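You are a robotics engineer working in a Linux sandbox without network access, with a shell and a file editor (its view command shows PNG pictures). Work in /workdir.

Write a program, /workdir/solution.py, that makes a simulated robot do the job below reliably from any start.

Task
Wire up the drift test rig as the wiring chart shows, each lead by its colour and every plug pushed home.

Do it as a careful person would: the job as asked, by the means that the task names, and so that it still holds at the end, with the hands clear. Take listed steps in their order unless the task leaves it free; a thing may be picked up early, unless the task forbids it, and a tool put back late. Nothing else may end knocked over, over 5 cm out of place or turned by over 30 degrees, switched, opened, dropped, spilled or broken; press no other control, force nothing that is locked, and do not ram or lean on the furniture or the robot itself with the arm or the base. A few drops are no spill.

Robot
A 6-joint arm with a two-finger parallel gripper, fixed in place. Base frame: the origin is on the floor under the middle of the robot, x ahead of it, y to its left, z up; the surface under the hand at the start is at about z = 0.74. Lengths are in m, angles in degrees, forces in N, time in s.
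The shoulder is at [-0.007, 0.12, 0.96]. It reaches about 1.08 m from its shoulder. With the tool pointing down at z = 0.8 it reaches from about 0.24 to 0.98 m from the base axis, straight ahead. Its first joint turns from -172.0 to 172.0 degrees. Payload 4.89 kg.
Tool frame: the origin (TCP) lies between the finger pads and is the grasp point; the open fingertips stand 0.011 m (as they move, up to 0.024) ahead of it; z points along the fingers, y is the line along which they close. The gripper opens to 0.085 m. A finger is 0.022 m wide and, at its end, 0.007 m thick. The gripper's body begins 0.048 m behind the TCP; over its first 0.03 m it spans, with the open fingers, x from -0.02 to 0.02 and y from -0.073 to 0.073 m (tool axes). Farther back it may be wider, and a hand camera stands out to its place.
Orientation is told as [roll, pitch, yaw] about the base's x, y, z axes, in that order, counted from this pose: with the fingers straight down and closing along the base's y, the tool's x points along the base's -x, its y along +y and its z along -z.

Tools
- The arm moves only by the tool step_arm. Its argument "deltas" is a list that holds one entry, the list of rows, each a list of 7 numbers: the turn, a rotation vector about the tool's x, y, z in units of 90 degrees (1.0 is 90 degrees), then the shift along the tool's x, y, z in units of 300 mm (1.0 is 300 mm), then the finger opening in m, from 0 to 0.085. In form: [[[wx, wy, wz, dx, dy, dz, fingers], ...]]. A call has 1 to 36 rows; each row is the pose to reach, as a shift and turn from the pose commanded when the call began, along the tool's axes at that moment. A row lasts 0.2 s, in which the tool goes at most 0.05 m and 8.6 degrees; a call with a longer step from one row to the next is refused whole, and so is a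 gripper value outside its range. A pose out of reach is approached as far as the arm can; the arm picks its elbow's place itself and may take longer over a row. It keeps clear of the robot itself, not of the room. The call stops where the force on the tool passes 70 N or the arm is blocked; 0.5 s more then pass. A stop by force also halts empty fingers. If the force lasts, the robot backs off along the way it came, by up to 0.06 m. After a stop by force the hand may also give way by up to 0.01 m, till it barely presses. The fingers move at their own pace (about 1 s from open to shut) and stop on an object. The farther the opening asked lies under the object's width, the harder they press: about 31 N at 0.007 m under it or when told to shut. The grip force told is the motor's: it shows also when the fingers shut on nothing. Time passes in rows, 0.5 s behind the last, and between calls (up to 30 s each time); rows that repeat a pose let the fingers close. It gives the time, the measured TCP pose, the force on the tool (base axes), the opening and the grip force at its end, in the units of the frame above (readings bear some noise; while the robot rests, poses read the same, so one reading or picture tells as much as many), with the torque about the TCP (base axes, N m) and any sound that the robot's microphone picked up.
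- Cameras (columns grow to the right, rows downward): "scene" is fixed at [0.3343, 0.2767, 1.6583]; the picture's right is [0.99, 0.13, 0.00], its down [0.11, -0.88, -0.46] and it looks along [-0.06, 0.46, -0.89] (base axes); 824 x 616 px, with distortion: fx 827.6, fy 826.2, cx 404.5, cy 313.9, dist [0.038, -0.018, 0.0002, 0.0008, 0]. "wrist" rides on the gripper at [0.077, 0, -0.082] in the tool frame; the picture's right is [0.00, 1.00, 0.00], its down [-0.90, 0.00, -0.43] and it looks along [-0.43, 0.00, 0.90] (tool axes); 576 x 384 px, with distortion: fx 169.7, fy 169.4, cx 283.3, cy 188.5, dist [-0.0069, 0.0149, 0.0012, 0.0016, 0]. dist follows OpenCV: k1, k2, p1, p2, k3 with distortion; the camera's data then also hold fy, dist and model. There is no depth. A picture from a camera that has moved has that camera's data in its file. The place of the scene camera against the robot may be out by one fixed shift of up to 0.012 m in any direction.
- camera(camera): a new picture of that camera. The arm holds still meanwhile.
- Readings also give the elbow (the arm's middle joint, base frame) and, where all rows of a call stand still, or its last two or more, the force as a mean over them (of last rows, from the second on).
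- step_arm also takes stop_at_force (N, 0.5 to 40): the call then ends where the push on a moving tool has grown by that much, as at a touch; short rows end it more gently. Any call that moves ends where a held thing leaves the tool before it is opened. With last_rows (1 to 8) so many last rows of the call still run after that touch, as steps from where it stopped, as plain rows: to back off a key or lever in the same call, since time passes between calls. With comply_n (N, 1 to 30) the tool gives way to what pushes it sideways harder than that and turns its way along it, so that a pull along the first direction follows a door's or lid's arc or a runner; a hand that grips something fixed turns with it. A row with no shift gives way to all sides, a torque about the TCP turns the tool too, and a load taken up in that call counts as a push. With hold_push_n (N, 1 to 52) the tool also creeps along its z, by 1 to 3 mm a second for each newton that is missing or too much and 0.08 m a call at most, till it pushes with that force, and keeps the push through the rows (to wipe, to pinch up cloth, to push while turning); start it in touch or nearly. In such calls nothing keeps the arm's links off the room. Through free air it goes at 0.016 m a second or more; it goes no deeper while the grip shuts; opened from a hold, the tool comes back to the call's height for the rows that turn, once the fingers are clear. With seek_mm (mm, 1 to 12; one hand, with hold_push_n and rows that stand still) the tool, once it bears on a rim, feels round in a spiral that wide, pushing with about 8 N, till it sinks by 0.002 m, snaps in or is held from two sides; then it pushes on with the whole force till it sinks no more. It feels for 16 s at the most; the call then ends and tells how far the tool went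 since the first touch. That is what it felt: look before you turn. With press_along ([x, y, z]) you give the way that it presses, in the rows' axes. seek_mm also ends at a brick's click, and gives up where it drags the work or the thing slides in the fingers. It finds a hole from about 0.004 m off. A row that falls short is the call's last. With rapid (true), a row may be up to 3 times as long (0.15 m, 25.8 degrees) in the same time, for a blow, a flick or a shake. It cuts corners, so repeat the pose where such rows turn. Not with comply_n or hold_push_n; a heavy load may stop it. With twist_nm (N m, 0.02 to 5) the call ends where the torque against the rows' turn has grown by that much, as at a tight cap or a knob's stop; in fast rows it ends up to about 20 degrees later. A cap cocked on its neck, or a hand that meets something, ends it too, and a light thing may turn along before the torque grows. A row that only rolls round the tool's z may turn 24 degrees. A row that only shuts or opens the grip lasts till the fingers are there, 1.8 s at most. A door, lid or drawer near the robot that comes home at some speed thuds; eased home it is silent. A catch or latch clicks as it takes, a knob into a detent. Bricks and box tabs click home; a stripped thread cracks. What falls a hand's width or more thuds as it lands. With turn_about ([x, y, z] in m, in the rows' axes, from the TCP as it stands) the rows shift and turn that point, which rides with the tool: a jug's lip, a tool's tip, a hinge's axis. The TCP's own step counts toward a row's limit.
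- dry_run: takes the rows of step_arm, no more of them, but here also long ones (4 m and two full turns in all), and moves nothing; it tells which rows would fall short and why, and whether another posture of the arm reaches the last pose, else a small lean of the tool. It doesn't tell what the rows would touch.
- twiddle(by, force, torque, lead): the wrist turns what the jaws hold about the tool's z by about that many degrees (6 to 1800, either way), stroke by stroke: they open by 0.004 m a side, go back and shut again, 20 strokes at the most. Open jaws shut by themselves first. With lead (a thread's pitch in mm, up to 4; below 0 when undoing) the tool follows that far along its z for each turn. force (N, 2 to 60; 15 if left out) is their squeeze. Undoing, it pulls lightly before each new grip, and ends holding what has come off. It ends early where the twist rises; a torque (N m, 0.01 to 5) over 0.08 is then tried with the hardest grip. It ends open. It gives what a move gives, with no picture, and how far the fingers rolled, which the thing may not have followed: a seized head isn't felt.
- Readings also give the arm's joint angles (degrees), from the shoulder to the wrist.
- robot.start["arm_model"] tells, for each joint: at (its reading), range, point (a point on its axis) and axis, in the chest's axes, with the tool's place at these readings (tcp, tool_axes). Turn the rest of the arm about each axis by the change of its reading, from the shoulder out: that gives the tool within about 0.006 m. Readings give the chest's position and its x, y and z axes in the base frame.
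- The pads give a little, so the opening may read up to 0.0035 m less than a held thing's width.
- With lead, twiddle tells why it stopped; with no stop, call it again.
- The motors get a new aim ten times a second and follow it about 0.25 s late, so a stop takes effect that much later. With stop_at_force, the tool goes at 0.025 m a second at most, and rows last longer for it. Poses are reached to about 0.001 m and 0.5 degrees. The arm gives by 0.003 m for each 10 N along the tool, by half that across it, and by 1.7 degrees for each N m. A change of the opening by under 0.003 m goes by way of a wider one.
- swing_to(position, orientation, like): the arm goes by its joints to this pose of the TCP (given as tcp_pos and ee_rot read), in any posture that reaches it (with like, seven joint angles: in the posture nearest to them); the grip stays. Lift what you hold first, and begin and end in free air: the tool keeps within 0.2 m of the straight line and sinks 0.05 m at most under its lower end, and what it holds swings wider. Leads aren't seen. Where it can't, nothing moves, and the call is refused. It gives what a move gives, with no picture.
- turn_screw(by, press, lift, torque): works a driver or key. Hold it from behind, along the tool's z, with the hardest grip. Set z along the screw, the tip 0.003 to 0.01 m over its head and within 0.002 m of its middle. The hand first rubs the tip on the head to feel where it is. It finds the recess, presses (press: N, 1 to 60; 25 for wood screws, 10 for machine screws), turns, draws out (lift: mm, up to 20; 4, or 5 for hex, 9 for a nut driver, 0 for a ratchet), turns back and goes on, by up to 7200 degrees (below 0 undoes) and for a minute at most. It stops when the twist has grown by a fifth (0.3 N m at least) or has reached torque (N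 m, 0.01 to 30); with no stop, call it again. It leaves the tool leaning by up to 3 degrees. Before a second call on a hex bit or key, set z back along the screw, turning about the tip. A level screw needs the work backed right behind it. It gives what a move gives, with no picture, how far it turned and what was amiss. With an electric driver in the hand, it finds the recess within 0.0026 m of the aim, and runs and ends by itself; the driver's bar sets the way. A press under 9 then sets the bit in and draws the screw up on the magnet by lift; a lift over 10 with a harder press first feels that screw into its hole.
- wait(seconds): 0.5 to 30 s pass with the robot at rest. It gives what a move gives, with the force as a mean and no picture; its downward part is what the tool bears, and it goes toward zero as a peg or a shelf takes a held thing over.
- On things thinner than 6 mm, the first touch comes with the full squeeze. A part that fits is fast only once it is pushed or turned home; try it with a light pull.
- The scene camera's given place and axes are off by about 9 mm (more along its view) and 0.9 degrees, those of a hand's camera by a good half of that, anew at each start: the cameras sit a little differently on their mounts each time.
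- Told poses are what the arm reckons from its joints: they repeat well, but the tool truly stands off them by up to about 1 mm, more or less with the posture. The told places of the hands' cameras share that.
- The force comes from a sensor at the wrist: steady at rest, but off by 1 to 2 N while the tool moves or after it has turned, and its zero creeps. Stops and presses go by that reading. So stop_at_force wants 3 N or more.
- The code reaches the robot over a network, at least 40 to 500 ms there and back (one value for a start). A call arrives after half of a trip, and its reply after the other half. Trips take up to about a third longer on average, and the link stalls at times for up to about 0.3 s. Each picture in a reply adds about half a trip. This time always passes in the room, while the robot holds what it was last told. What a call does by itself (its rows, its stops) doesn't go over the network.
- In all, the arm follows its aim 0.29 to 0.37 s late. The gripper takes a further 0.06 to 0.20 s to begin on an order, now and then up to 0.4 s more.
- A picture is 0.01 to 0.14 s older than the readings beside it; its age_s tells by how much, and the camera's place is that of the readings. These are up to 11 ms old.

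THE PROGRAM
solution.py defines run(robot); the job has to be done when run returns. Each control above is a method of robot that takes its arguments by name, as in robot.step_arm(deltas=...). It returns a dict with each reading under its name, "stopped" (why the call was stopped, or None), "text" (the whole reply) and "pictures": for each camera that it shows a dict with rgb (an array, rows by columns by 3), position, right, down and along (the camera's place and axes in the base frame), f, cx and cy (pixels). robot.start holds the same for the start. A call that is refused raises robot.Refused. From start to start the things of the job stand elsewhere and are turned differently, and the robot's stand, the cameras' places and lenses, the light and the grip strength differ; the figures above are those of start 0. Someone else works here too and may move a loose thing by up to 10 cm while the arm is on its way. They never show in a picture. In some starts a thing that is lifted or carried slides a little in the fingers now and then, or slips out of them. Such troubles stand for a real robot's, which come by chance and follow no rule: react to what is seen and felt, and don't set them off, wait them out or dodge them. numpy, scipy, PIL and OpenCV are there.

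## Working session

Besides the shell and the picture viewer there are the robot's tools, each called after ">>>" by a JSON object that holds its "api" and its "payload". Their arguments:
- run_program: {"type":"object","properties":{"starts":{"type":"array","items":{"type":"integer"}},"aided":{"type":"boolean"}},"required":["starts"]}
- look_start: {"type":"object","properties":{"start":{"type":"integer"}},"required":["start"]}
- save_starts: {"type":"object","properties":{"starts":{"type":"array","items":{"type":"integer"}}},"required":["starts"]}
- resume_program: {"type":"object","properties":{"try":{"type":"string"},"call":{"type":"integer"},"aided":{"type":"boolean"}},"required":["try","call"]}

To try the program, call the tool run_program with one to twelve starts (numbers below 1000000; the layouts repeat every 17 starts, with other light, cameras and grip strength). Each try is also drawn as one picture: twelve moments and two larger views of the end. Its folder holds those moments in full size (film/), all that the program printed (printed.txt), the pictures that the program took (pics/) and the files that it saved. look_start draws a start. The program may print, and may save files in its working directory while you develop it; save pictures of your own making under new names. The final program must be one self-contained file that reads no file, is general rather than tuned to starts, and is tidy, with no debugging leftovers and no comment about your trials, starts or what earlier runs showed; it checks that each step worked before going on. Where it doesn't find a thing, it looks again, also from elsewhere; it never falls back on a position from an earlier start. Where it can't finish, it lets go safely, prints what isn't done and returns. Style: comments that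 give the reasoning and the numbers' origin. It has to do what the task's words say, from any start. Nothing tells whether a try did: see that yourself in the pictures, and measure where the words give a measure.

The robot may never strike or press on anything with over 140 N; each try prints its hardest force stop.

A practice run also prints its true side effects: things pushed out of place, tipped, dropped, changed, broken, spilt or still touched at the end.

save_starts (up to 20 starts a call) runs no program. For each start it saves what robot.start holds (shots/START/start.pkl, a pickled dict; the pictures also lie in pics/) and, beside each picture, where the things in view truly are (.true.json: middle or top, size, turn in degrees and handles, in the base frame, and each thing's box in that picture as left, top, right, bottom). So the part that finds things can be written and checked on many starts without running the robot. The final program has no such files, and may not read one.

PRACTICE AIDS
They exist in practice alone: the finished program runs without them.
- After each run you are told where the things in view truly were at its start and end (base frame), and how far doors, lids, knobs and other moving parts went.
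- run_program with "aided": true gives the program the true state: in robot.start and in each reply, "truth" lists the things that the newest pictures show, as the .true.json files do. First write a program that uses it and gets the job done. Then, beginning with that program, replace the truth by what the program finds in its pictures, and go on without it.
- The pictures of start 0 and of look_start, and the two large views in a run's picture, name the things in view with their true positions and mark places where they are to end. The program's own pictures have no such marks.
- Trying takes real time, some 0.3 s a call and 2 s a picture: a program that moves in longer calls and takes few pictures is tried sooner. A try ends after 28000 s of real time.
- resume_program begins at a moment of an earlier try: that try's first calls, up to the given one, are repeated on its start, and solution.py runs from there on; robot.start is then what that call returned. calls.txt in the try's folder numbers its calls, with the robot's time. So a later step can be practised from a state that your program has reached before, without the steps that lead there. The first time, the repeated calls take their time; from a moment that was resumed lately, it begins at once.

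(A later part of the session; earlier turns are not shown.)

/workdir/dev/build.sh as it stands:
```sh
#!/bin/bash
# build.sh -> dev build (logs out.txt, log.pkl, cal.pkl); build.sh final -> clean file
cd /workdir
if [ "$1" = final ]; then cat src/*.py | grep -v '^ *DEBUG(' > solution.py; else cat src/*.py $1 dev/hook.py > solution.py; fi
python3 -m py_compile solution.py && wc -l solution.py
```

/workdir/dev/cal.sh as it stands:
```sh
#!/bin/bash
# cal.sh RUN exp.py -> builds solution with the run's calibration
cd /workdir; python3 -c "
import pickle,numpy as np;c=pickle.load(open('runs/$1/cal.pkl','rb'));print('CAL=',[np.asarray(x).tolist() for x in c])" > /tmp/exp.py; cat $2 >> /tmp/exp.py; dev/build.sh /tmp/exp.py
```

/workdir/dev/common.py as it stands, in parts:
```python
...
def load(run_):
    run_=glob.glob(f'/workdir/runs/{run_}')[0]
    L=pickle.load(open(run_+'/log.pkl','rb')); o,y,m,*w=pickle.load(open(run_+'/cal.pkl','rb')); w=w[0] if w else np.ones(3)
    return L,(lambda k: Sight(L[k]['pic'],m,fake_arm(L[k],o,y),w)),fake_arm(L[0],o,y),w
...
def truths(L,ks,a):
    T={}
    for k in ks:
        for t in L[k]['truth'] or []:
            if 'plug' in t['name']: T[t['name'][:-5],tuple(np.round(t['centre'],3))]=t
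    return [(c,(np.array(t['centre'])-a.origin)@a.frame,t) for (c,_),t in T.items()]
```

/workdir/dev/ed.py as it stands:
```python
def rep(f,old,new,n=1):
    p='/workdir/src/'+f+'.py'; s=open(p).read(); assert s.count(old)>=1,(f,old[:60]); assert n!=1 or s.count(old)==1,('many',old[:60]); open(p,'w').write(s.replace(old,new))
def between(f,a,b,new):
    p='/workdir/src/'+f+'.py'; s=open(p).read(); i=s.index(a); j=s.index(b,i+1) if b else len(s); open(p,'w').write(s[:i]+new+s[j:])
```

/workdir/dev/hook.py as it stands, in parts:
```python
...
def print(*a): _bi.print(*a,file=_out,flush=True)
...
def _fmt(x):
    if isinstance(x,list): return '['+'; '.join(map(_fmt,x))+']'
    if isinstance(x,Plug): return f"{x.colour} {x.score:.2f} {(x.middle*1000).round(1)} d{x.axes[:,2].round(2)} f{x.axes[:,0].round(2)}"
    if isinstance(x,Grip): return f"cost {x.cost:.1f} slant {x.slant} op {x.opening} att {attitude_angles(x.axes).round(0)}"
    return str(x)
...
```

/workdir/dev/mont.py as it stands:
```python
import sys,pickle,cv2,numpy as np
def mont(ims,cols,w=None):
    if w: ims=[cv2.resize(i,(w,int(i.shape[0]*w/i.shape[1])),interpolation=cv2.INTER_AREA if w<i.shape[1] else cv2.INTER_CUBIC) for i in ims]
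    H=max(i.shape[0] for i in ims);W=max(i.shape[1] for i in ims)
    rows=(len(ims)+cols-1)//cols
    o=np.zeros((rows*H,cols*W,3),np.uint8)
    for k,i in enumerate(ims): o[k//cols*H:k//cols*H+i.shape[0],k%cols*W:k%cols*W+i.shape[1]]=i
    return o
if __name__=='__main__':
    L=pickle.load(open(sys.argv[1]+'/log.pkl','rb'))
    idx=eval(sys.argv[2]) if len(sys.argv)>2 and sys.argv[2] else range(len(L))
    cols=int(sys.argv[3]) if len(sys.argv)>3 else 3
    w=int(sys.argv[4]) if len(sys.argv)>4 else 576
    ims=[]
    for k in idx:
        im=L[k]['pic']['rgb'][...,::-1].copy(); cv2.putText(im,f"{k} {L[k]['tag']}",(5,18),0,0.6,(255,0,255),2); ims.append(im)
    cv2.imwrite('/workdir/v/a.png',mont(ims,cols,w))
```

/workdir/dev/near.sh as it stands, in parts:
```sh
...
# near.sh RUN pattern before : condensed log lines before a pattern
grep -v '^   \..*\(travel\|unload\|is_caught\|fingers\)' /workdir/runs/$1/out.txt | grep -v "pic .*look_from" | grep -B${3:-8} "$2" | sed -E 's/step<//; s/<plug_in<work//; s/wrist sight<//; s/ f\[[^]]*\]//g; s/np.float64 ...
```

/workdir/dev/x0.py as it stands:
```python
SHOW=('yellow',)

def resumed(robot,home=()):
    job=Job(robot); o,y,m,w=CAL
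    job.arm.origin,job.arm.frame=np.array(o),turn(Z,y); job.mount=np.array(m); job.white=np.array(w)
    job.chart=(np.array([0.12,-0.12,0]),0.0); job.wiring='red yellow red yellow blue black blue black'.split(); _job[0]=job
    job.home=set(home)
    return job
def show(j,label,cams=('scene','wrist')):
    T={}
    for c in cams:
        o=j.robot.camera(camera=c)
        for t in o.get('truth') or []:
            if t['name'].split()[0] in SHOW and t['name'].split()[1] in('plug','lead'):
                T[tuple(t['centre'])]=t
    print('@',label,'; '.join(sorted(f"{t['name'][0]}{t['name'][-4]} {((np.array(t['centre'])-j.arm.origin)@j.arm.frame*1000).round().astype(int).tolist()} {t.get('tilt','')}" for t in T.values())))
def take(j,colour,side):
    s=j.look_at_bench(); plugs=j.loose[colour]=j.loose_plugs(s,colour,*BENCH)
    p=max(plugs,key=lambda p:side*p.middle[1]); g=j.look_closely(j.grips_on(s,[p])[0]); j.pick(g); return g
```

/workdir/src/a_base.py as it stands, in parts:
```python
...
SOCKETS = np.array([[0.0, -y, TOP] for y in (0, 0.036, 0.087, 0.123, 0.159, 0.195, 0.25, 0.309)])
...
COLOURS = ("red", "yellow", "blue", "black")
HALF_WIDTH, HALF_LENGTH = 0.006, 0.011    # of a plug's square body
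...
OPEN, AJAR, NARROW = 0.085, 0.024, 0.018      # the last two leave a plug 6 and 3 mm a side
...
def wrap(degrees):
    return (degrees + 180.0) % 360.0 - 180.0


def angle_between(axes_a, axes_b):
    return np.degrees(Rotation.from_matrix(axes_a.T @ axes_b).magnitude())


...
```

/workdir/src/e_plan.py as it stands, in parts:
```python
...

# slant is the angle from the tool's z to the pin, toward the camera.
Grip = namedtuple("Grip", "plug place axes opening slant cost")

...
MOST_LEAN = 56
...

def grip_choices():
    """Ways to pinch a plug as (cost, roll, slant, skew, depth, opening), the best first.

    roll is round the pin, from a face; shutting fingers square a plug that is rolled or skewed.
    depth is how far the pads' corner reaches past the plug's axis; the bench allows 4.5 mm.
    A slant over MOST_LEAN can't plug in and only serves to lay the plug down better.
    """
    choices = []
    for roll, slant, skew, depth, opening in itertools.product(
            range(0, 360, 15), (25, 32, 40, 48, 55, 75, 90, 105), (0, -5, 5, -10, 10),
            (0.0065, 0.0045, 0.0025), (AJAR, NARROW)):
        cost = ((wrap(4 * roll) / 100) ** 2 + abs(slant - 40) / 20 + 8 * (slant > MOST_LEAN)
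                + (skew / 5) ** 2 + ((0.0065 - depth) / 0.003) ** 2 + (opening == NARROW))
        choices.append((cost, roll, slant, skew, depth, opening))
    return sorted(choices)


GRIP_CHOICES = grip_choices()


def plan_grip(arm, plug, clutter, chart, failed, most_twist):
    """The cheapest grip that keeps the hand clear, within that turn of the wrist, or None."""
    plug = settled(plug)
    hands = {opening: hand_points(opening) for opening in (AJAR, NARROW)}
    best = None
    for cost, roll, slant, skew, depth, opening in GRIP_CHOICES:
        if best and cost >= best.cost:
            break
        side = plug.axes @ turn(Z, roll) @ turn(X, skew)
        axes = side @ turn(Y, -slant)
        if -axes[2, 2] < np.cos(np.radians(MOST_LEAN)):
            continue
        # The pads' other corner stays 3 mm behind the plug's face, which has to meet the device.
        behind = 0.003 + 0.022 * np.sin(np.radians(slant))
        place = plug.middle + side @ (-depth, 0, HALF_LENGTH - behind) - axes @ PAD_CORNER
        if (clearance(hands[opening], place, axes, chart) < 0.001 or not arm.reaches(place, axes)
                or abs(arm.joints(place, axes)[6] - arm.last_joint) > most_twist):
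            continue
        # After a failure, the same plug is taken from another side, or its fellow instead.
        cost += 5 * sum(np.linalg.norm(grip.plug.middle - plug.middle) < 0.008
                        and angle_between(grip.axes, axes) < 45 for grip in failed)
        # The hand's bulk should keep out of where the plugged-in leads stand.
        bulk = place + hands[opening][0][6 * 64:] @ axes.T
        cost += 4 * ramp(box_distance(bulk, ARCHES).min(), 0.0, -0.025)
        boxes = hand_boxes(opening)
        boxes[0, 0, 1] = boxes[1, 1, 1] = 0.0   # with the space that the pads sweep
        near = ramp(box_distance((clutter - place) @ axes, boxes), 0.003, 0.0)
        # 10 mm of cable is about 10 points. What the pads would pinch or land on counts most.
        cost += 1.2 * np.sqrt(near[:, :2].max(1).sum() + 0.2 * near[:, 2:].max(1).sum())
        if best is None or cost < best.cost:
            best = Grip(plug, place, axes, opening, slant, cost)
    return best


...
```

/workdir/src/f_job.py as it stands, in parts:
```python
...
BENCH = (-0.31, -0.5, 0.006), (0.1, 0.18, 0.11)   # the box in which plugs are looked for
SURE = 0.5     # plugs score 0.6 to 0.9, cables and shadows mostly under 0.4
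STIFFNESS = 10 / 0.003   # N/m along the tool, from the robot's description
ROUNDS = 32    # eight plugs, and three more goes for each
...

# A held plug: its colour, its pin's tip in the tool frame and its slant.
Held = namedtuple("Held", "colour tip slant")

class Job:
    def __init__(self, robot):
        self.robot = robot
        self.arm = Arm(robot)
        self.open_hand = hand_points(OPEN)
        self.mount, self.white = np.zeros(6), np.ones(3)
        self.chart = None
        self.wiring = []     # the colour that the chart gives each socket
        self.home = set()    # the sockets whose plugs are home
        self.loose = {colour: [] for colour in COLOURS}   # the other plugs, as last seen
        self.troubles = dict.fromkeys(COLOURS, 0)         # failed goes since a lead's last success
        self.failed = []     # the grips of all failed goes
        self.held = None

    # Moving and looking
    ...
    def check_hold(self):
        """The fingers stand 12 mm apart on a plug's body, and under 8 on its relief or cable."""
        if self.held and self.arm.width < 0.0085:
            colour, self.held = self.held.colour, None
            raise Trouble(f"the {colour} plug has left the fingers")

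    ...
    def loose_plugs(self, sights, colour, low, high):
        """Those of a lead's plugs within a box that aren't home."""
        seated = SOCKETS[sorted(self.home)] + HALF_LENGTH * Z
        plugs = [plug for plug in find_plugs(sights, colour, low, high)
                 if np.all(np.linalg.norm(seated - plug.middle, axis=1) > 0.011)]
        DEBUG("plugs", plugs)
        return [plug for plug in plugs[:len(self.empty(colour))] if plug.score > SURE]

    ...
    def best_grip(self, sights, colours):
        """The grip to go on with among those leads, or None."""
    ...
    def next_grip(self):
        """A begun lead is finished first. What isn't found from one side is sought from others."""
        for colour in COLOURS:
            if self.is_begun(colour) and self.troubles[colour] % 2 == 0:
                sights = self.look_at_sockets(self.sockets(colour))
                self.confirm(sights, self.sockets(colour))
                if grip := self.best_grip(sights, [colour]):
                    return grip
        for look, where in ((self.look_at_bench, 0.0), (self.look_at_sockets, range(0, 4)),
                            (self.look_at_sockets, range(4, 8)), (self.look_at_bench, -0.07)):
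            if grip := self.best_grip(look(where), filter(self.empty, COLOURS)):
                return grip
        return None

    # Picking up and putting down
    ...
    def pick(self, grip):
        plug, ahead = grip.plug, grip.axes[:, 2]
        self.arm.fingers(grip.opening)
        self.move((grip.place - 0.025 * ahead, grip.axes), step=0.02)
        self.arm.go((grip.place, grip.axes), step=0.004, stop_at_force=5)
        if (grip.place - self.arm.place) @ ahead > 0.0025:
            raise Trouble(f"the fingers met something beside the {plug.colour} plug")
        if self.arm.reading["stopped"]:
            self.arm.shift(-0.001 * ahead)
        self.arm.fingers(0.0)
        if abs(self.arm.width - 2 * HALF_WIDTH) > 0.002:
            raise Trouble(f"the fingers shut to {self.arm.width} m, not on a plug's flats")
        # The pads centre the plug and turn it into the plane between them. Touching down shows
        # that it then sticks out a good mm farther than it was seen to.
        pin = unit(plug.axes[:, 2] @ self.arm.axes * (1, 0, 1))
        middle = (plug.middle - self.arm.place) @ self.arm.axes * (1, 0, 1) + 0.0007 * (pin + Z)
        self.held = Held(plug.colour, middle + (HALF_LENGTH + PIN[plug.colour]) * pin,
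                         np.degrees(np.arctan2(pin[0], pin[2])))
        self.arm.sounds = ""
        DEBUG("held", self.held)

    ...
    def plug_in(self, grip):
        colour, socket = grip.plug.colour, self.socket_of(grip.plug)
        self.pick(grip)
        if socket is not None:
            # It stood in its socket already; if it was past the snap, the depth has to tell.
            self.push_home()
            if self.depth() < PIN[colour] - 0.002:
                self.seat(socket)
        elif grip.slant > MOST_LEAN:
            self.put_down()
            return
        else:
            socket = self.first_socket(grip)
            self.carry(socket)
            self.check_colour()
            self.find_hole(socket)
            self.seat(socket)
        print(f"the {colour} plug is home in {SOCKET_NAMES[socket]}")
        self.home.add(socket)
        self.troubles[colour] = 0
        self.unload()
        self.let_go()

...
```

View /workdir/v/a.png

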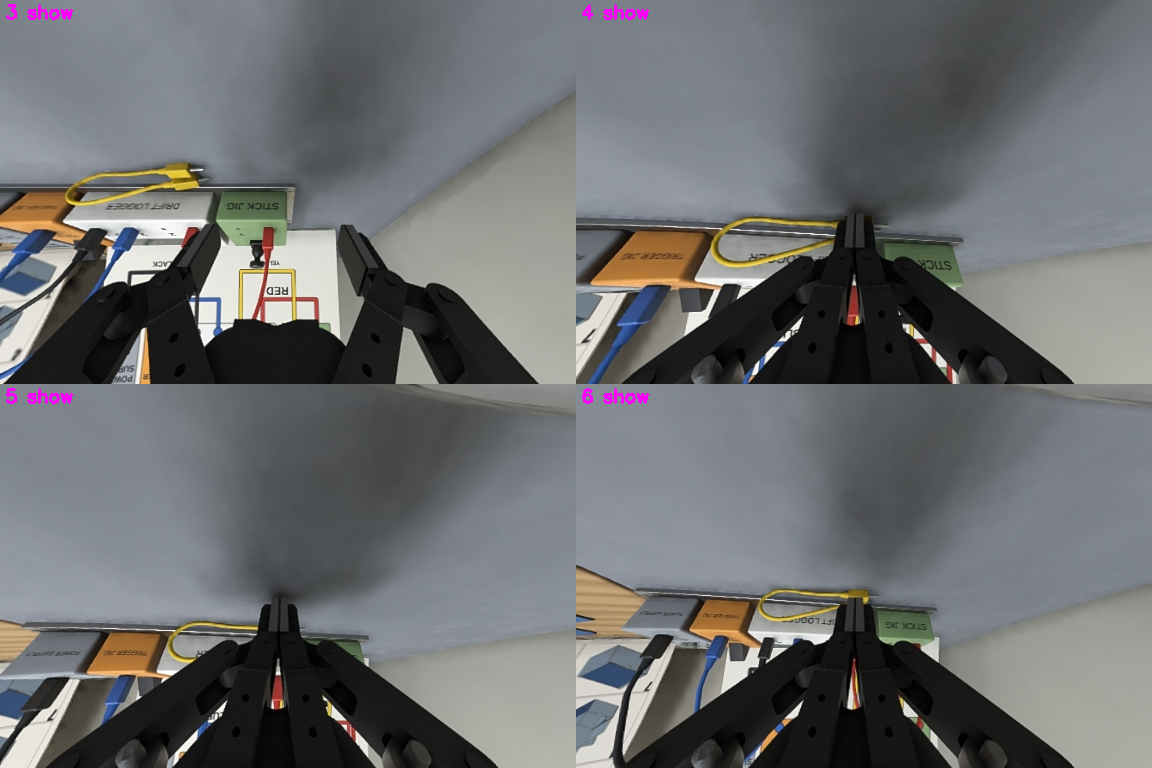

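```bash
cd /workdir && cp -r src src_bak3 && cat dev/ed.py && cat > /tmp/e1.py <<'E'
exec(open('/workdir/dev/ed.py').read())
rep('e_plan','''# slant is the angle from the tool's z to the pin, toward the camera.
Grip = namedtuple("Grip", "plug place axes opening slant cost")''','''# A makeshift grip can't plug in and only serves to lay the plug down better.
Grip = namedtuple("Grip", "plug place axes opening makeshift cost")''')
between('e_plan','def grip_choices():','GRIP_CHOICES = ','''def grip_choices():
    """Ways to pinch a plug as (cost, roll, slant, skew, depth, back, opening), the best first.

    roll is round the pin, from a face; shutting fingers square a plug that is rolled or skewed.
    slant is the angle from the tool's z to the pin, toward the camera.
    depth is how far the pads' corner reaches past the plug's axis; the bench allows 4.5 mm.
    back moves the pads from the body onto the cable, for a plug with no room beside it.
    """
    choices = []
    for roll, slant, skew, depth, (back, opening, cost) in itertools.product(
            range(0, 360, 15), (25, 32, 40, 48, 55, 75, 90, 105), (0, -5, 5, -10, 10),
            (0.0065, 0.0045, 0.0025),
            ((0, AJAR, 0), (0, NARROW, 1), (0.028, NARROW, 12), (0.028, 0.01, 12))):
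        cost += ((wrap(4 * roll) / 100) ** 2 + abs(slant - 40) / 20 + 8 * (slant > MOST_LEAN)
                 + (skew / 5) ** 2 + ((0.0065 - depth) / 0.003) ** 2)
        choices.append((cost, roll, slant, skew, depth, back, opening))
    return sorted(choices)


''')
rep('e_plan','for cost, roll, slant, skew, depth, opening in GRIP_CHOICES','for cost, roll, slant, skew, depth, back, opening in GRIP_CHOICES')
rep('e_plan','for opening in (AJAR, NARROW)}','for opening in (AJAR, NARROW, 0.01)}')
rep('e_plan','behind = 0.003 + 0.022','behind = back + 0.003 + 0.022')
rep('e_plan','Grip(plug, place, axes, opening, slant, cost)','Grip(plug, place, axes, opening, back > 0 or slant > MOST_LEAN, cost)')
rep('e_plan','''np.linalg.norm(grip.plug.middle - plug.middle) < 0.008
                        and angle_between(grip.axes, axes) < 45 for grip in failed)''','''np.linalg.norm(grip.plug.middle - plug.middle) < 0.008
                        and np.linalg.norm(grip.place - place) < 0.02
                        and angle_between(grip.axes, axes) < 45 for grip in failed)''')
rep('f_job','''# A held plug: its colour, its pin's tip in the tool frame and its slant.
Held = namedtuple("Held", "colour tip slant")''','''# A held plug: its colour, its pin's tip in the tool frame, its slant and the fingers' opening.
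Held = namedtuple("Held", "colour tip slant width")''')
rep('f_job','self.arm.width < 0.0085:','self.arm.width < 0.7 * self.held.width:')
rep('f_job','''        if abs(self.arm.width - 2 * HALF_WIDTH) > 0.002:
''','''        if self.arm.width < 0.001 or not grip.makeshift and abs(self.arm.width - 2 * HALF_WIDTH) > 0.002:
''')
rep('f_job','np.degrees(np.arctan2(pin[0], pin[2])))','np.degrees(np.arctan2(pin[0], pin[2])), self.arm.width)')
rep('f_job','elif grip.slant > MOST_LEAN:','elif grip.makeshift:')
E
python3 /tmp/e1.py; sed -i 's/slant {x.slant} op/{"MAKESHIFT " if x.makeshift else ""}at {((x.place-x.plug.middle)@x.plug.axes[:,2]*1000):.0f} op/; s/{"MAKESHIFT " if x.makeshift else ""}/{x.makeshift*'"'MAKESHIFT '"'}/' dev/hook.py
cat dev/x0.py > dev/x21.py; cat >> dev/x21.py <<'E'
def run(robot):
    j=resumed(robot,HOME); j.find_rig=j.read_wiring=lambda:None
    j.arm.grip=OPEN
    for step in (j.work,j.stand_clear):
        try: step()
        except (Trouble,robot.Refused) as t: print("can't go on",t)
    print('home',sorted(j.home))
E
(echo "HOME=(0,2,4,5,6,7)"; cat dev/x21.py) > /tmp/x.py; dev/cal.sh 014_start60 /tmp/x.py
```

```text
def rep(f,old,new,n=1):
    p='/workdir/src/'+f+'.py'; s=open(p).read(); assert s.count(old)>=1,(f,old[:60]); assert n!=1 or s.count(old)==1,('many',old[:60]); open(p,'w').write(s.replace(old,new))
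def between(f,a,b,new):
    p='/workdir/src/'+f+'.py'; s=open(p).read(); i=s.index(a); j=s.index(b,i+1) if b else len(s); open(p,'w').write(s[:i]+new+s[j:])
1385 solution.py
```

>>> {"api": "resume_program", "payload": {"try": "014_start60", "call": 288, "aided": true}}

```text
start 60: the program ran to its end; ended at 834 s after 110 calls; force stops 0; side effects: none; picture: runs/018_start60/film.png
truly, at the start (base frame, m): red lead middle [0.32, 0.611, 0.743]; red plug middle [0.358, 0.675, 0.746], turned -48.0 degrees; red plug middle [0.389, 0.641, 0.746], turned -48.0 degrees; yellow lead middle [0.373, 0.429, 0.742]; yellow plug middle [0.405, 0.497, 0.746], turned -43.0 degrees; yellow plug middle [0.439, 0.466, 0.746], turned -43.0 degrees; blue lead middle [0.208, 0.674, 0.743]; blue plug middle [0.258, 0.729, 0.746], turned -60.0 degrees; blue plug middle [0.281, 0.689, 0.746], turned -60.0 degrees; black lead middle [0.406, 0.531, 0.743]; black plug middle [0.44, 0.588, 0.746], turned -38.0 degrees; black plug middle [0.476, 0.56, 0.746], turned -38.0 degrees
truly, at the end (base frame, m): red lead middle [0.376, 0.77, 0.864]; red plug middle [0.403, 0.735, 0.796], turned 135.0 degrees; red plug middle [0.341, 0.797, 0.796], turned 135.0 degrees; yellow lead middle [0.401, 0.743, 0.865]; yellow plug middle [0.428, 0.71, 0.796], turned 135.0 degrees; yellow plug middle [0.367, 0.771, 0.796], turned 136.0 degrees; blue lead middle [0.489, 0.655, 0.864]; blue plug middle [0.518, 0.62, 0.796], turned 135.0 degrees; blue plug middle [0.454, 0.684, 0.796], turned 135.0 degrees; black lead middle [0.529, 0.62, 0.86]; black plug middle [0.56, 0.579, 0.798], turned 135.0 degrees; black plug middle [0.479, 0.659, 0.798], turned 135.0 degrees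; blue mailer left inner wall middle [0.571, 0.428, 0.741], turned to -0.0 degrees (shut 90.0, open 0.0); blue mailer left wall top middle [0.598, 0.401, 0.741], turned to -0.0 degrees (shut 90.0, open 0.0); blue mailer left outer wall middle [0.625, 0.373, 0.741], turned to -0.0 degrees (shut 90.0, open 0.0); wiring chart middle [0.557, 0.878, 0.873], turned -43.0 degrees
truly, parts that move: blue mailer left inner wall turns from 90 (shut) to 0 (open) degrees: -0 at the start, -0 to -0 on the way, -0 at the end; blue mailer left lid wing turns from 90 (shut) to 0 (open) degrees: 0 at the start, 0 to 0 on the way, 0 at the end; door lever turns from 0 (shut) to 40 (open) degrees: -0 at the start, -0 to -0 on the way, -0 at the end; blue mailer left wall top turns from 90 (shut) to 0 (open) degrees: -0 at the start, -0 to -0 on the way, -0 at the end; blue mailer left outer wall turns from 90 (shut) to 0 (open) degrees: -0 at the start, -0 to -0 on the way, -0 at the end; blue mailer left front ear turns from 90 (shut) to 0 (open) degrees: -0 at the start, -0 to -0 on the way, -0 at the end; blue mailer left back ear turns from 90 (shut) to 0 (open) degrees: 0 at the start, 0 to 0 on the way, 0 at the end
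```

```bash
cd /workdir && d=$(ls -d runs/018*); grep -v '^   \.\|> press\|> seating\|> colour\|> gap' $d/out.txt | sed -E 's/ f\[[^]]*\]//g; s/np.float64//g; s/  +/ /g' | cut -c1-170
```

```text
 > plugs [yellow 0.58 [-55.4 -90.4 5.7] d[ 0.03 1. -0.08]; yellow 0.56 [-42.5 -89.5 9.1] d[ 0.14 0.93 -0.34]; yellow 0.22 [ -38.8 -178.1 32. ] d[ 0.24 -0.97 0.01]] 
 > grips [cost 24.2 MAKESHIFT at -43 op 0.01 att [-89. 30. 29.]; cost 19.3 MAKESHIFT at -44 op 0.01 att [-78. 44. 14.]] 
 > ranked [('yellow', 25.5); ('yellow', 16.8)] 
 > plugs [yellow 0.56 [-55. -89.8 5.4] d[ 0.02 1. -0.04]; yellow 0.55 [-41.8 -89.4 9.8] d[ 0.18 0.92 -0.34]; yellow 0.00 [-35.1 -80.9 1.1] d[ 0.63 0.17 -0.76]] 
 > grips [cost 15.0 MAKESHIFT at -44 op 0.01 att [-84. 39. 16.]] 
 > held Held(colour='yellow', tip=array([0.0398, 0. , 0.0618]), slant=(47.94703453414827), width=0.0019) true-belief [2.4 0.6 0.9] tilt 70
 > plugs [yellow 0.59 [-74.7 -61.7 6.7] d[ 0.75 -0.66 0.06]; yellow 0.58 [-83.7 -73.1 7. ] d[ 0.95 -0.32 0.03]] 
 > grips [cost 9.9 at -17 op 0.018 att [139. 0. 53.]; cost 12.4 MAKESHIFT at -45 op 0.01 att [161. 0. 50.]] 
 > ranked [('yellow', 10.5); ('yellow', 13.7)] 
 > plugs [yellow 0.64 [-75. -61.2 7. ] d[ 0.72 -0.68 0.14]; yellow 0.62 [-84. -73.3 6.9] d[ 0.94 -0.34 0.06]] 
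 > grips [cost 16.4 at -15 op 0.018 att [132. -1. 43.]] 
 > held Held(colour='yellow', tip=array([0.0213, 0. , 0.0417]), slant=(55.20691976825798), width=0.0118) true-belief [ 0.2 -0.2 -0.5] tilt 90
 > hover [-0.0002 -0.0003 0.003 ] [-0.0706 -0.0708 0.5 ] true-belief [1.6 0.2 0.3] tilt 7
 ! #49 t=721.6 step<press<find_hole<plug_in [0.4137, 0.6933, 0.8268] [0.1, -55.2, 44.8] F [-1.1, -0.3, 1.2] w 0.0118 40.5 q7 6.3 stopped in row 11: the force on the tool 
 > hover [0.0004 0.0005 0.0031] [-0.0715 0.6363 -0.3 ] true-belief [0.5 0.1 1.2] tilt 4
 ! #53 t=730.6 step<press<find_hole<plug_in [0.4122, 0.6937, 0.8262] [-0.2, -51.3, 45.1] F [-1.6, -0.2, -0.1] w 0.0118 40.8 q7 6.7 stopped in row 12: the force on the too
 > hover [0.0001 0.0004 0.0035] [-0.3533 -0.2126 0.4 ] true-belief [1.6 0.1 0.9] tilt 10
 ! #57 t=739.5 step<press<find_hole<plug_in [0.4135, 0.6942, 0.825] [-0.2, -58.5, 45.2] F [-0.6, 0.5, 1.1] w 0.0118 40.7 q7 5.7 stopped in row 13: the force on the tool c
 > hover [-0.0004 -0.0002 0.0024] [ 0.425 -0.5652 0.1 ] true-belief [-1. 0.1 0.9] tilt 1
 ! #62 t=752.4 step<press<push_home<seat [0.4139, 0.6949, 0.8157] [0.2, -48.1, 44.8] F [1.7, 2.2, 13.9] w 0.0118 41.3 q7 7.2 {'heard': 'snap'}
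the yellow plug is home in logger 2
 > plugs [yellow 0.68 [-28.4 -88.1 30.6] d[-0.13 -0.25 -0.96]; yellow 0.25 [106.1 -45.4 84.2] d[-0.57 0.14 -0.81]] 
 > grips [cost 3.9 at -15 op 0.024 att [ -7. -11. -49.]] 
 > ranked [('yellow', -6.1)] 
 > plugs [yellow 0.69 [-28.9 -88.4 30.3] d[-0.11 -0.25 -0.96]] 
 > grips [cost 3.3 at -17 op 0.024 att [ -1. -15. -34.]] 
 > held Held(colour='yellow', tip=array([0.0129, 0. , 0.0468]), slant=(40.21138967711364), width=0.0118) true-belief [-0.1 0.5 1.3] tilt 15
 > hover [ 0.001 -0.0002 0.0041] [ 0.3531 0.354 -0.4 ] true-belief [0.5 0.7 1.3] tilt 1
 ! #91 t=804.8 step<press<push_home<seat [0.3524, 0.7564, 0.8139] [-0.2, -41.2, 45.2] F [-0.7, -1.9, 14.8] w 0.0118 40.5 q7 13.4 {'heard': 'snap'}
the yellow plug is home in stick jig Y
home [0, 1, 2, 3, 4, 5, 6, 7]
real 242 cpu 15
```

```bash
cd /workdir && (echo "HOME=(0,2,3,4,5,6,7)"; cat dev/x21.py) > /tmp/x.py; dev/cal.sh 014_start53 /tmp/x.py
```

```text
1385 solution.py
```

>>> {"api": "resume_program", "payload": {"try": "014_start53", "call": 530, "aided": true}}

```text
start 53: the program ran to its end; ended at 925 s after 35 calls; force stops 0; side effects: none; picture: runs/019_start53/film.png
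truly, at the start (base frame, m): red lead middle [0.318, 0.569, 0.743]; red plug middle [0.353, 0.634, 0.746], turned -46.0 degrees; red plug middle [0.385, 0.601, 0.746], turned -46.0 degrees; yellow lead middle [0.421, 0.396, 0.743]; yellow plug middle [0.444, 0.467, 0.746], turned -36.0 degrees; yellow plug middle [0.481, 0.44, 0.746], turned -36.0 degrees; blue lead middle [0.261, 0.606, 0.743]; blue plug middle [0.269, 0.68, 0.746], turned -24.0 degrees; blue plug middle [0.311, 0.662, 0.746], turned -24.0 degrees; black lead middle [0.386, 0.517, 0.743]; black plug middle [0.42, 0.581, 0.746], turned -46.0 degrees; black plug middle [0.452, 0.548, 0.746], turned -46.0 degrees; blue mailer front wall middle [0.687, 0.189, 0.741], turned to 0.0 degrees (shut 90.0, open 0.0); blue mailer left front ear middle [0.611, 0.266, 0.741], turned to -0.0 degrees (shut 90.0, open 0.0); blue mailer right front ear middle [0.764, 0.114, 0.741], turned to -0.0 degrees (shut 90.0, open 0.0); blue mailer middle [0.748, 0.25, 0.741], turned -45.0 degrees
truly, at the end (base frame, m): red lead middle [0.411, 0.734, 0.864]; red plug middle [0.438, 0.7, 0.796], turned 135.0 degrees; red plug middle [0.377, 0.761, 0.796], turned 136.0 degrees; yellow lead middle [0.494, 0.685, 0.852]; yellow plug middle [0.464, 0.675, 0.797], turned 46.0 degrees; yellow plug middle [0.472, 0.65, 0.796], turned 57.0 degrees; blue lead middle [0.525, 0.62, 0.864]; blue plug middle [0.554, 0.585, 0.796], turned 136.0 degrees; blue plug middle [0.49, 0.649, 0.796], turned 136.0 degrees; black lead middle [0.559, 0.588, 0.855]; black plug middle [0.515, 0.623, 0.798], turned 137.0 degrees; black plug middle [0.595, 0.544, 0.798], turned 134.0 degrees; blue mailer left inner wall middle [0.606, 0.392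, 0.741], turned to -0.0 degrees (shut 90.0, open 0.0); blue mailer left wall top middle [0.633, 0.365, 0.741], turned to -0.0 degrees (shut 90.0, open 0.0); blue mailer left outer wall middle [0.66, 0.338, 0.741], turned to -0.0 degrees (shut 90.0, open 0.0); wiring chart middle [0.587, 0.847, 0.873], turned -49.0 degrees
truly, parts that move: blue mailer front wall turns from 90 (shut) to 0 (open) degrees: 0 at the start, 0 to 0 on the way, 0 at the end; blue mailer left front ear turns from 90 (shut) to 0 (open) degrees: -0 at the start, -0 to -0 on the way, -0 at the end; blue mailer right front ear turns from 90 (shut) to 0 (open) degrees: -0 at the start, -0 to -0 on the way, -0 at the end; blue mailer left inner wall turns from 90 (shut) to 0 (open) degrees: -0 at the start, -0 to -0 on the way, -0 at the end; blue mailer left wall top turns from 90 (shut) to 0 (open) degrees: -0 at the start, -0 to -0 on the way, -0 at the end; blue mailer left outer wall turns from 90 (shut) to 0 (open) degrees: -0 at the start, -0 to -0 on the way, -0 at the end; door lever turns from 0 (shut) to 40 (open) degrees: -0 at the start, -0 to -0 on the way, -0 at the end; blue mailer left back ear turns from 90 (shut) to 0 (open) degrees: 0 at the start, 0 to 0 on the way, 0 at the end
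```

```bash
cd /workdir && cat > dev/brief.sh <<'E'
#!/bin/bash
grep -v '^   \.\|> press\|> seating\|> colour\|> gap\|> ranked\|press<find_hole' /workdir/runs/$1/out.txt | sed -E 's/ f\[[^]]*\]//g; s/np.float64//g; s/  +/ /g; s/; [a-z]+ 0\.[0-3][0-9] \[[^]]*\] d\[[^]]*\]//g' | cut -c1-${2:-150}
E
chmod +x dev/brief.sh; dev/brief.sh '019*' | head -60
```

```text
 > plugs [yellow 0.15 [ -38.9 -134.6 79.9] d[-0.77 -0.18 -0.61]] 
 > grips [] 
 > plugs [yellow 0.45 [ -10.4 -146.2 57.8] d[-0.89 -0.19 -0.42]] 
 > grips [] 
 > plugs [yellow 0.29 [ -9. -146.1 58.6] d[-0.83 -0.17 -0.54]] 
 > grips [] 
 > plugs [yellow 0.28 [ -7.3 -129. 71.1] d[-0.46 -0.28 -0.84]] 
 > grips [] 
 > plugs [yellow 0.46 [ -10.7 -146.1 58.1] d[-0.78 -0.17 -0.6 ]] 
 > grips [] 
no loose plug can be seen and gripped from any side
home [0, 2, 3, 4, 5, 6, 7]
real 41 cpu 7
```

```bash
cd /workdir && cat > /tmp/e2.py <<'E'
exec(open('/workdir/dev/ed.py').read())
rep('f_job','''SURE = 0.5     # plugs score 0.6 to 0.9, cables and shadows mostly under 0.4
''','''# Plugs score 0.6 to 0.9, half hidden ones about 0.45, cables and shadows mostly under 0.35.
SURE, LIKELY = 0.5, 0.35
''')
rep('f_job','''        self.failed = []     # the grips of all failed goes
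''','''        self.failed = []     # the grips of all failed goes
        self.least_score = SURE
''')
rep('f_job','if plug.score > SURE]','if plug.score > self.least_score]')
rep('f_job','''        for look, where in ((self.look_at_bench, 0.0), (self.look_at_sockets, range(0, 4)),
                            (self.look_at_sockets, range(4, 8)), (self.look_at_bench, -0.07)):
            if grip := self.best_grip(look(where), filter(self.empty, COLOURS)):
                return grip
        return None
''','''        for least_score in (SURE, LIKELY):
            self.least_score = least_score
            for look, where in ((self.look_at_bench, 0.0), (self.look_at_sockets, range(0, 4)),
                                (self.look_at_sockets, range(4, 8)), (self.look_at_bench, -0.07)):
                if grip := self.best_grip(look(where), filter(self.empty, COLOURS)):
                    return grip
        return None
''')
rep('f_job','''sought from others."""
''','''sought from others."""
        self.least_score = SURE
''')
E
python3 /tmp/e2.py; dev/cal.sh 014_start53 /tmp/x.py
```

```text
1390 solution.py
```

>>> {"api": "resume_program", "payload": {"try": "014_start53", "call": 530, "aided": true}}

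```text
start 53: the program ran to its end; ended at 1076 s after 133 calls; force stops 0; side effects: none; picture: runs/020_start53/film.png
truly, at the start (base frame, m): red lead middle [0.318, 0.569, 0.743]; red plug middle [0.353, 0.634, 0.746], turned -46.0 degrees; red plug middle [0.385, 0.601, 0.746], turned -46.0 degrees; yellow lead middle [0.421, 0.396, 0.743]; yellow plug middle [0.444, 0.467, 0.746], turned -36.0 degrees; yellow plug middle [0.481, 0.44, 0.746], turned -36.0 degrees; blue lead middle [0.261, 0.606, 0.743]; blue plug middle [0.269, 0.68, 0.746], turned -24.0 degrees; blue plug middle [0.311, 0.662, 0.746], turned -24.0 degrees; black lead middle [0.386, 0.517, 0.743]; black plug middle [0.42, 0.581, 0.746], turned -46.0 degrees; black plug middle [0.452, 0.548, 0.746], turned -46.0 degrees; blue mailer front wall middle [0.687, 0.189, 0.741], turned to 0.0 degrees (shut 90.0, open 0.0); blue mailer left front ear middle [0.611, 0.266, 0.741], turned to -0.0 degrees (shut 90.0, open 0.0); blue mailer right front ear middle [0.764, 0.114, 0.741], turned to -0.0 degrees (shut 90.0, open 0.0); blue mailer middle [0.748, 0.25, 0.741], turned -45.0 degrees
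truly, at the end (base frame, m): red lead middle [0.412, 0.739, 0.863]; red plug middle [0.438, 0.7, 0.796], turned 135.0 degrees; red plug middle [0.377, 0.761, 0.796], turned 136.0 degrees; yellow lead middle [0.438, 0.711, 0.854]; yellow plug middle [0.463, 0.675, 0.797], turned 60.0 degrees; yellow plug middle [0.402, 0.736, 0.796], turned 45.0 degrees; blue lead middle [0.526, 0.625, 0.863]; blue plug middle [0.553, 0.585, 0.797], turned 140.0 degrees; blue plug middle [0.49, 0.649, 0.796], turned 136.0 degrees; black lead middle [0.558, 0.587, 0.855]; black plug middle [0.515, 0.623, 0.798], turned 136.0 degrees; black plug middle [0.595, 0.544, 0.798], turned 134.0 degrees; blue mailer left inner wall middle [0.606, 0.392, 0.741], turned to -0.0 degrees (shut 90.0, open 0.0); blue mailer left wall top middle [0.633, 0.365, 0.741], turned to -0.0 degrees (shut 90.0, open 0.0); blue mailer left outer wall middle [0.66, 0.338, 0.741], turned to -0.0 degrees (shut 90.0, open 0.0); wiring chart middle [0.587, 0.847, 0.873], turned -49.0 degrees
truly, parts that move: blue mailer front wall turns from 90 (shut) to 0 (open) degrees: 0 at the start, 0 to 0 on the way, 0 at the end; blue mailer left front ear turns from 90 (shut) to 0 (open) degrees: -0 at the start, -0 to -0 on the way, -0 at the end; blue mailer right front ear turns from 90 (shut) to 0 (open) degrees: -0 at the start, -0 to -0 on the way, -0 at the end; blue mailer left inner wall turns from 90 (shut) to 0 (open) degrees: -0 at the start, -0 to -0 on the way, -0 at the end; blue mailer left wall top turns from 90 (shut) to 0 (open) degrees: -0 at the start, -0 to -0 on the way, -0 at the end; blue mailer left outer wall turns from 90 (shut) to 0 (open) degrees: -0 at the start, -0 to -0 on the way, -0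 at the end; door lever turns from 0 (shut) to 40 (open) degrees: -0 at the start, -0 to -0 on the way, -0 at the end; blue mailer left back ear turns from 90 (shut) to 0 (open) degrees: 0 at the start, 0 to 0 on the way, 0 at the end
```

```bash
cd /workdir && dev/brief.sh '020*' | tail -n +9 | head -60
```

```text
 > grips [cost 16.6 at -18 op 0.024 att [26. 20. 20.]] 
 > plugs [yellow 0.51 [ -9. -144.9 56.8] d[-0.93 -0.36 0.08]] 
 > grips [cost 24.8 MAKESHIFT at -37 op 0.01 att [20. 10. 20.]] 
trying again: the fingers shut to 0.0 m, not on a plug's flats
 ! #39 t=950.8 step<move<travel<look_from<look_at_sockets [0.4526, 0.5779, 0.8277] [0.2, -29.7, 44.9] F [0.3, -0.3, -0.2] w 0.0853 0.0 q7 -0.2 {'heard
 > plugs [yellow 0.64 [ -20.7 -153.5 51.7] d[-0.87 -0.49 0. ]] 
 > grips [cost 17.5 at -15 op 0.024 att [39. -4. 36.]] 
 > plugs [yellow 0.58 [ -19.8 -153.8 49.7] d[-0.86 -0.5 0.08]] 
 > grips [None] 
trying again: from near by, no yellow plug can be gripped where one was seen
 > plugs [yellow 0.60 [ -20.4 -153.5 51.6] d[-0.86 -0.52 0. ]; yellow 0.41 [ 42.6 -121.5 51.9] d[-0.84 -0.41 -0.36]] 
 > grips [cost 26.8 MAKESHIFT at -3 op 0.024 att [31. 6. 0.]] 
 > plugs [yellow 0.66 [ -19.3 -152.6 51.3] d[-0.86 -0.52 -0.01]] 
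 > grips [cost 32.5 at -15 op 0.024 att [36. -8. 35.]] 
 > held Held(colour='yellow', tip=array([0.0196, 0. , 0.0435]), slant=(54.80621731689553), width=0.012) true-belief [-1.9 -0.7 2.2] tilt 91
 > hover [-0.0003 -0.0002 0.0029] [ 0.2125 -0.4948 -0.1 ] true-belief [-2.6 -0.3 -1.6] tilt 2
 ! #75 t=1005.6 step<press<push_home<seat [0.3862, 0.7197, 0.8142] [0.4, -56.1, 44.6] F [2.0, -0.3, 20.5] w 0.012 23.4 q7 8.4 {'heard': 'snap'}
the yellow plug is home in stick jig Y
the blue plug is not seen home in logger 3
 > plugs [blue 0.69 [ -28.9 -202.4 24.4] d[-0.02 -0.32 -0.95]; blue 0.40 [ 76.4 -492.4 6.3] d[-0.85 0.41 0.32]] 
 > grips [cost 0.8 at -17 op 0.024 att [ 7. -19. -37.]] 
 > plugs [blue 0.66 [ -29.3 -202.7 24.6] d[-0.02 -0.34 -0.94]] 
 > grips [cost 2.2 at -17 op 0.024 att [ 1. -20. -39.]] 
 > held Held(colour='blue', tip=array([0.0144, 0. , 0.0452]), slant=(40.10400843377508), width=0.0124) true-belief [-1.4 0.9 -0.2] tilt 19
 > hover [ 0.0008 -0.0005 0.003 ] [0.0705 0.3536 0.6 ] true-belief [-1.4 0.5 0.3] tilt 2
 ! #114 t=1054.3 step<press<push_home<seat [0.4776, 0.6372, 0.8157] [0.2, -41.0, 44.7] F [-1.7, -1.1, 16.7] w 0.012 24.0 q7 1.8 {'heard': 'snap'}
the blue plug is home in logger 3
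home [0, 1, 2, 3, 4, 5, 6, 7]
real 198 cpu 23
```

```bash
cd /workdir && grep -E '#(2[5-9]|3[0-9]|40) ' runs/020_start53/out.txt | sed -E 's/  +/ /g; s/step<//' | cut -c1-170; cat > dev/t31.py <<'E'
exec(open('/workdir/dev/common.py').read())
L=pickle.load(open('/workdir/runs/020_start53/log.pkl','rb')); _,_,a,w=load('014_start53')
for k in (0,len(L)-1):
    print(k,[(c,(p*1000).round(1).tolist(),t['tilt']) for c,p,t in truths(L,[k],a)])
E
python3 dev/t31.py;  python3 dev/mont.py runs/020_start53 "[14,15,16,17]" 2 576
```

```text
 . #25 t=922.4 move<travel<look_from<look_at_sockets [0.2877, 0.7426, 0.8277] [0.2, -30.2, 44.7] F [-0.5, 1.2, -0.1] w 0.0853 0.0 q7 18.9 
 . #26 pic 12 wrist sight<look_from<look_at_sockets<next_grip<work
 . #27 t=929.4 move<travel<look_closely<work [0.3857, 0.6166, 0.8948] [20.5, 18.6, 78.1] F [-1.6, 0.6, 0.3] w 0.0853 0.0 q7 -28.8 
 . #28 pic 13 wrist sight<look_closely<work
 . #29 t=932.0 move<travel<look_closely<work [0.4554, 0.5724, 0.9018] [21.0, 18.8, 78.3] F [-1.0, 0.2, 0.6] w 0.0853 0.1 q7 -34.3 
 . #30 pic 14 wrist sight<look_closely<work
 . #31 t=933.2 move<travel<look_closely<work [0.4171, 0.5864, 0.901] [20.9, 18.8, 78.2] F [-1.1, 1.0, 0.5] w 0.0853 0.0 q7 -31.8 
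 . #32 pic 15 wrist sight<look_closely<work
 . #33 t=937.0 fingers<pick<plug_in<work [0.4169, 0.5867, 0.9009] [21.0, 18.8, 78.2] F [-1.4, 0.1, 0.9] w 0.0097 0.1 q7 -31.9 
 . #34 t=939.4 move<pick<plug_in<work [0.4961, 0.6873, 0.8389] [10.8, 19.1, 69.1] F [-0.9, 0.8, -0.1] w 0.0097 0.1 q7 -20.7 
 . #35 t=941.2 pick<plug_in<work [0.4939, 0.6869, 0.8161] [10.8, 19.0, 69.0] F [0.4, 0.1, 1.4] w 0.0097 0.0 q7 -20.6 
 . #36 t=942.5 fingers<pick<plug_in<work [0.4939, 0.6869, 0.8162] [10.9, 19.0, 69.0] F [-0.2, 0.3, 1.1] w 0.0 18.6 q7 -20.6 
 . #37 t=944.0 fingers<let_go<free_hand<work [0.4941, 0.687, 0.8163] [10.9, 19.0, 69.0] F [0.9, 0.7, 0.0] w 0.0235 0.0 q7 -20.6 
 . #38 t=945.7 let_go<free_hand<work [0.4971, 0.6779, 0.8715] [10.8, 18.9, 69.0] F [-0.2, -0.2, 0.7] w 0.0239 0.1 q7 -21.1 
 ! #39 t=950.8 move<travel<look_from<look_at_sockets [0.4526, 0.5779, 0.8277] [0.2, -29.7, 44.9] F [0.3, -0.3, -0.2] w 0.0853 0.0 q7 -0.2 {'heard': 'pop'}
 . #40 pic 16 wrist sight<look_from<look_at_sockets<next_grip<work
0 [('red', [-1.4, -86.1, 55.8], 0), ('red', [-1.4, 0.2, 55.8], 0), ('yellow', [-0.6, -122.1, 56.8], 1), ('yellow', [-12.6, -145.5, 55.8], 55), ('blue', [-0.5, -249.4, 55.8], 0), ('blue', [-0.6, -158.9, 55.8], 1), ('black', [-1.3, -195.0, 57.8], 1), ('black', [-0.5, -307.4, 57.8], 2)]
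48 [('red', [-1.4, -86.1, 55.8], 0), ('red', [-1.4, 0.2, 55.8], 0), ('yellow', [-1.3, -121.4, 56.8], 1), ('yellow', [-1.4, -35.2, 55.8], 1), ('blue', [-1.3, -248.7, 56.8], 1), ('blue', [-0.6, -158.9, 55.8], 1), ('black', [-1.3, -195.0, 57.8], 1), ('black', [-0.5, -307.4, 57.8], 2)]
```

View /workdir/v/a.png

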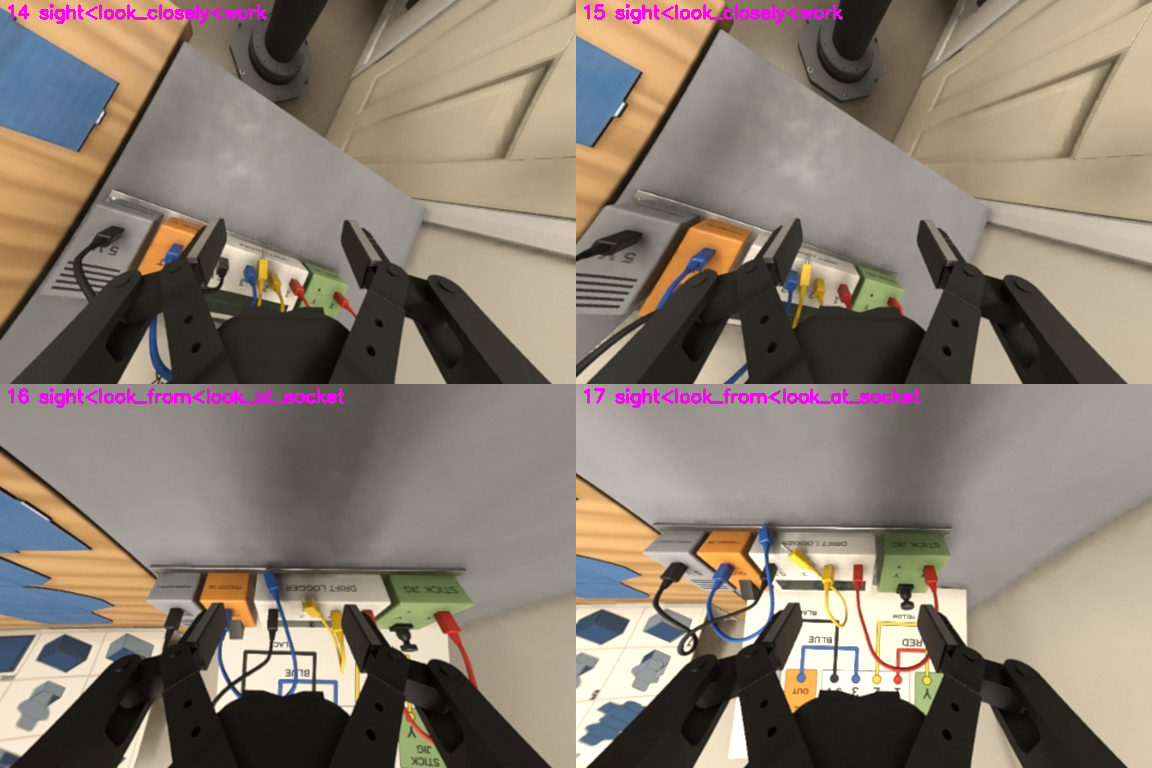

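```bash
cd /workdir && cat > dev/t32.py <<'E'
exec(open('/workdir/dev/common.py').read())
import os
for r in sorted(glob.glob('/workdir/runs/01[01346]_*')):
    try: L,S,a,w=load(os.path.basename(r))
    except Exception as e: continue
    hist={}
    for k in range(len(L)):
        for c,p,t in truths(L,[k],a):
            d=np.linalg.norm(SOCKETS[:,:2]-p[:2],axis=1)
            if d.min()<0.004 and t['centre'][2]<0.803 and t['tilt']<8:
                v=round((t['centre'][2]-(0.798 if c=='black' else 0.796))*1000)
                h=hist.setdefault(int(d.argmin()),[])
                if not h or h[-1][1]!=v: h.append((k,v))
    print(os.path.basename(r),len(hist),{s:h for s,h in hist.items() if any(v for _,v in h)})
E
python3 dev/t32.py; grep -c pop runs/01*/out.txt | grep -v ':0'; grep -B14 "yellow plug is home in logger 2" runs/014_start53/out.txt | sed -E 's/  +/ /g; s/step<//' | cut -c1-170;  grep -B9 "black plug is home in power" runs/014_start62/out.txt | sed -E 's/  +/ /g; s/step<//' | cut -c1-170
```

```text
010_start0 8 {0: [(44, 2), (58, 6), (82, 0)]}
010_start1 8 {0: [(21, -1)], 1: [(44, -1)]}
010_start11 8 {}
010_start14 8 {}
010_start5 8 {}
010_start6 8 {}
011_start17 7 {}
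011_start19 8 {}
011_start20 8 {}
011_start24 8 {}
011_start25 8 {}
011_start26 8 {}
011_start29 8 {0: [(14, -1)], 1: [(29, -1)]}
011_start32 8 {}
013_start34 8 {}
013_start35 8 {1: [(51, -1)]}
013_start37 8 {7: [(66, 0), (83, 1)]}
013_start41 8 {6: [(50, -1)]}
013_start44 8 {}
013_start47 8 {}
014_start51 8 {}
014_start53 7 {4: [(29, 0), (180, 1), (197, 0)], 3: [(160, 1)]}
014_start55 8 {1: [(58, -1)]}
014_start56 8 {}
014_start60 6 {}
014_start62 8 {0: [(36, -1), (94, 0)], 7: [(72, 0), (79, 1)]}
014_start65 8 {}
014_start67 8 {}
016_start100 8 {}
016_start107 8 {}
016_start108 8 {}
 > colour {'red': np.float64(0.0), 'yellow': np.float64(0.9696041791884323), 'blue': np.float64(0.0), 'black': np.float64(0.0)} 
 . #478 t=823.4 move<find_hole<plug_in<work [0.4475, 0.657, 0.8403] [-0.2, -55.3, 45.3] F [-0.6, 0.5, -1.4] w 0.012 23.9 q7 3.2 
 . #479 t=825.1 find_hole<plug_in<work [0.4474, 0.6571, 0.8303] [0.1, -54.7, 45.1] F [-0.2, 0.0, -0.1] w 0.012 23.4 q7 3.4 
 > hover [-0.0004 0.0001 0.0027] [-0.1415 0.1413 -0.1 ] true-belief [ 0.3 0.1 -0.4] tilt 3
 ! #480 t=827.9 press<find_hole<plug_in [0.4473, 0.657, 0.8273] [-0.3, -55.1, 45.4] F [-2.1, -0.3, 1.9] w 0.012 23.8 q7 3.1 stopped in row 11: the force on the tool chang
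 > press [-0.0002 -0.1231 -0.0002] [-1.6979 1.2716 1.9 ] true-belief [ 0.3 0.2 -0.5] tilt 3
 . #481 t=829.6 move<withdraw<find_hole<plug_in [0.4479, 0.6576, 0.8344] [0.0, -54.6, 44.7] F [-0.4, 0.1, -0.5] w 0.012 23.9 q7 3.7 
 . #482 t=830.6 move<find_hole<plug_in<work [0.4473, 0.6574, 0.8426] [-0.1, -51.2, 45.2] F [-0.2, 0.2, -0.1] w 0.012 23.8 q7 3.6 
 . #483 t=832.3 find_hole<plug_in<work [0.4482, 0.6581, 0.832] [0.2, -50.8, 44.9] F [0.1, 0.0, 0.2] w 0.012 24.0 q7 3.7 
 > hover [0.0007 0.0002 0.0026] [ 0.0708 -0.0707 0.2 ] true-belief [-0.7 -0. -0.3] tilt 2
 . #484 t=835.8 press<find_hole<plug_in [0.4477, 0.6576, 0.8204] [0.2, -51.3, 44.9] F [-0.5, -0.8, 6.7] w 0.012 23.7 q7 3.7 
 > press [ 0.0004 -0.1228 -0.0088] [-0.9191 -0.2128 6.7 ] true-belief [-0.9 0.7 0.1] tilt 2
 ! #485 t=838.5 press<push_home<seat [0.4476, 0.6577, 0.8164] [-0.1, -51.8, 45.2] F [-3.0, -1.7, 18.4] w 0.012 23.8 q7 3.5 {'heard': 'snap'}
 > press [ 0.0008 -0.1227 -0.0126] [-3.324 0.917 18.4 ] true-belief [-1.1 0.6 -0.1] tilt 2
the yellow plug is home in logger 2
 . #244 pic 71 wrist sight<check_colour<plug_in<work
 > colour {'red': np.float64(0.0), 'yellow': np.float64(0.0), 'blue': np.float64(0.0), 'black': np.float64(1.0)} 
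 . #245 t=414.4 move<find_hole<plug_in<work [0.6525, 0.53, 0.8377] [0.2, -47.7, 44.6] F [-3.6, -0.1, 1.1] w 0.012 29.7 q7 -11.1 
 . #246 t=416.1 find_hole<plug_in<work [0.6526, 0.531, 0.8274] [0.2, -47.7, 45.2] F [0.0, -0.3, -0.3] w 0.012 30.1 q7 -11.6 
 > hover [0.0005 0.0008 0.0028] [-0.212 -0.2122 -0.3 ] true-belief [ 0.7 -0.4 -0.9] tilt 11
 . #247 t=419.7 press<find_hole<plug_in [0.654, 0.5312, 0.8194] [0.0, -48.8, 45.3] F [1.6, 2.1, 12.0] w 0.012 29.5 q7 -11.5 
 > press [ 0.0024 -0.3091 -0.0049] [ 2.6161 0.3547 12. ] true-belief [ 1.4 -0.2 -0.2] tilt 8
 ! #248 t=422.2 press<push_home<seat [0.6531, 0.5308, 0.8156] [-0.2, -49.3, 45.4] F [0.3, -0.5, 21.6] w 0.012 29.5 q7 -11.4 {'heard': 'snap'}
 > press [ 0.0018 -0.3089 -0.0085] [-0.1412 -0.5657 21.6 ] true-belief [ 2.2 -0.5 -0.6] tilt 7
the black plug is home in power supply 5 V
```

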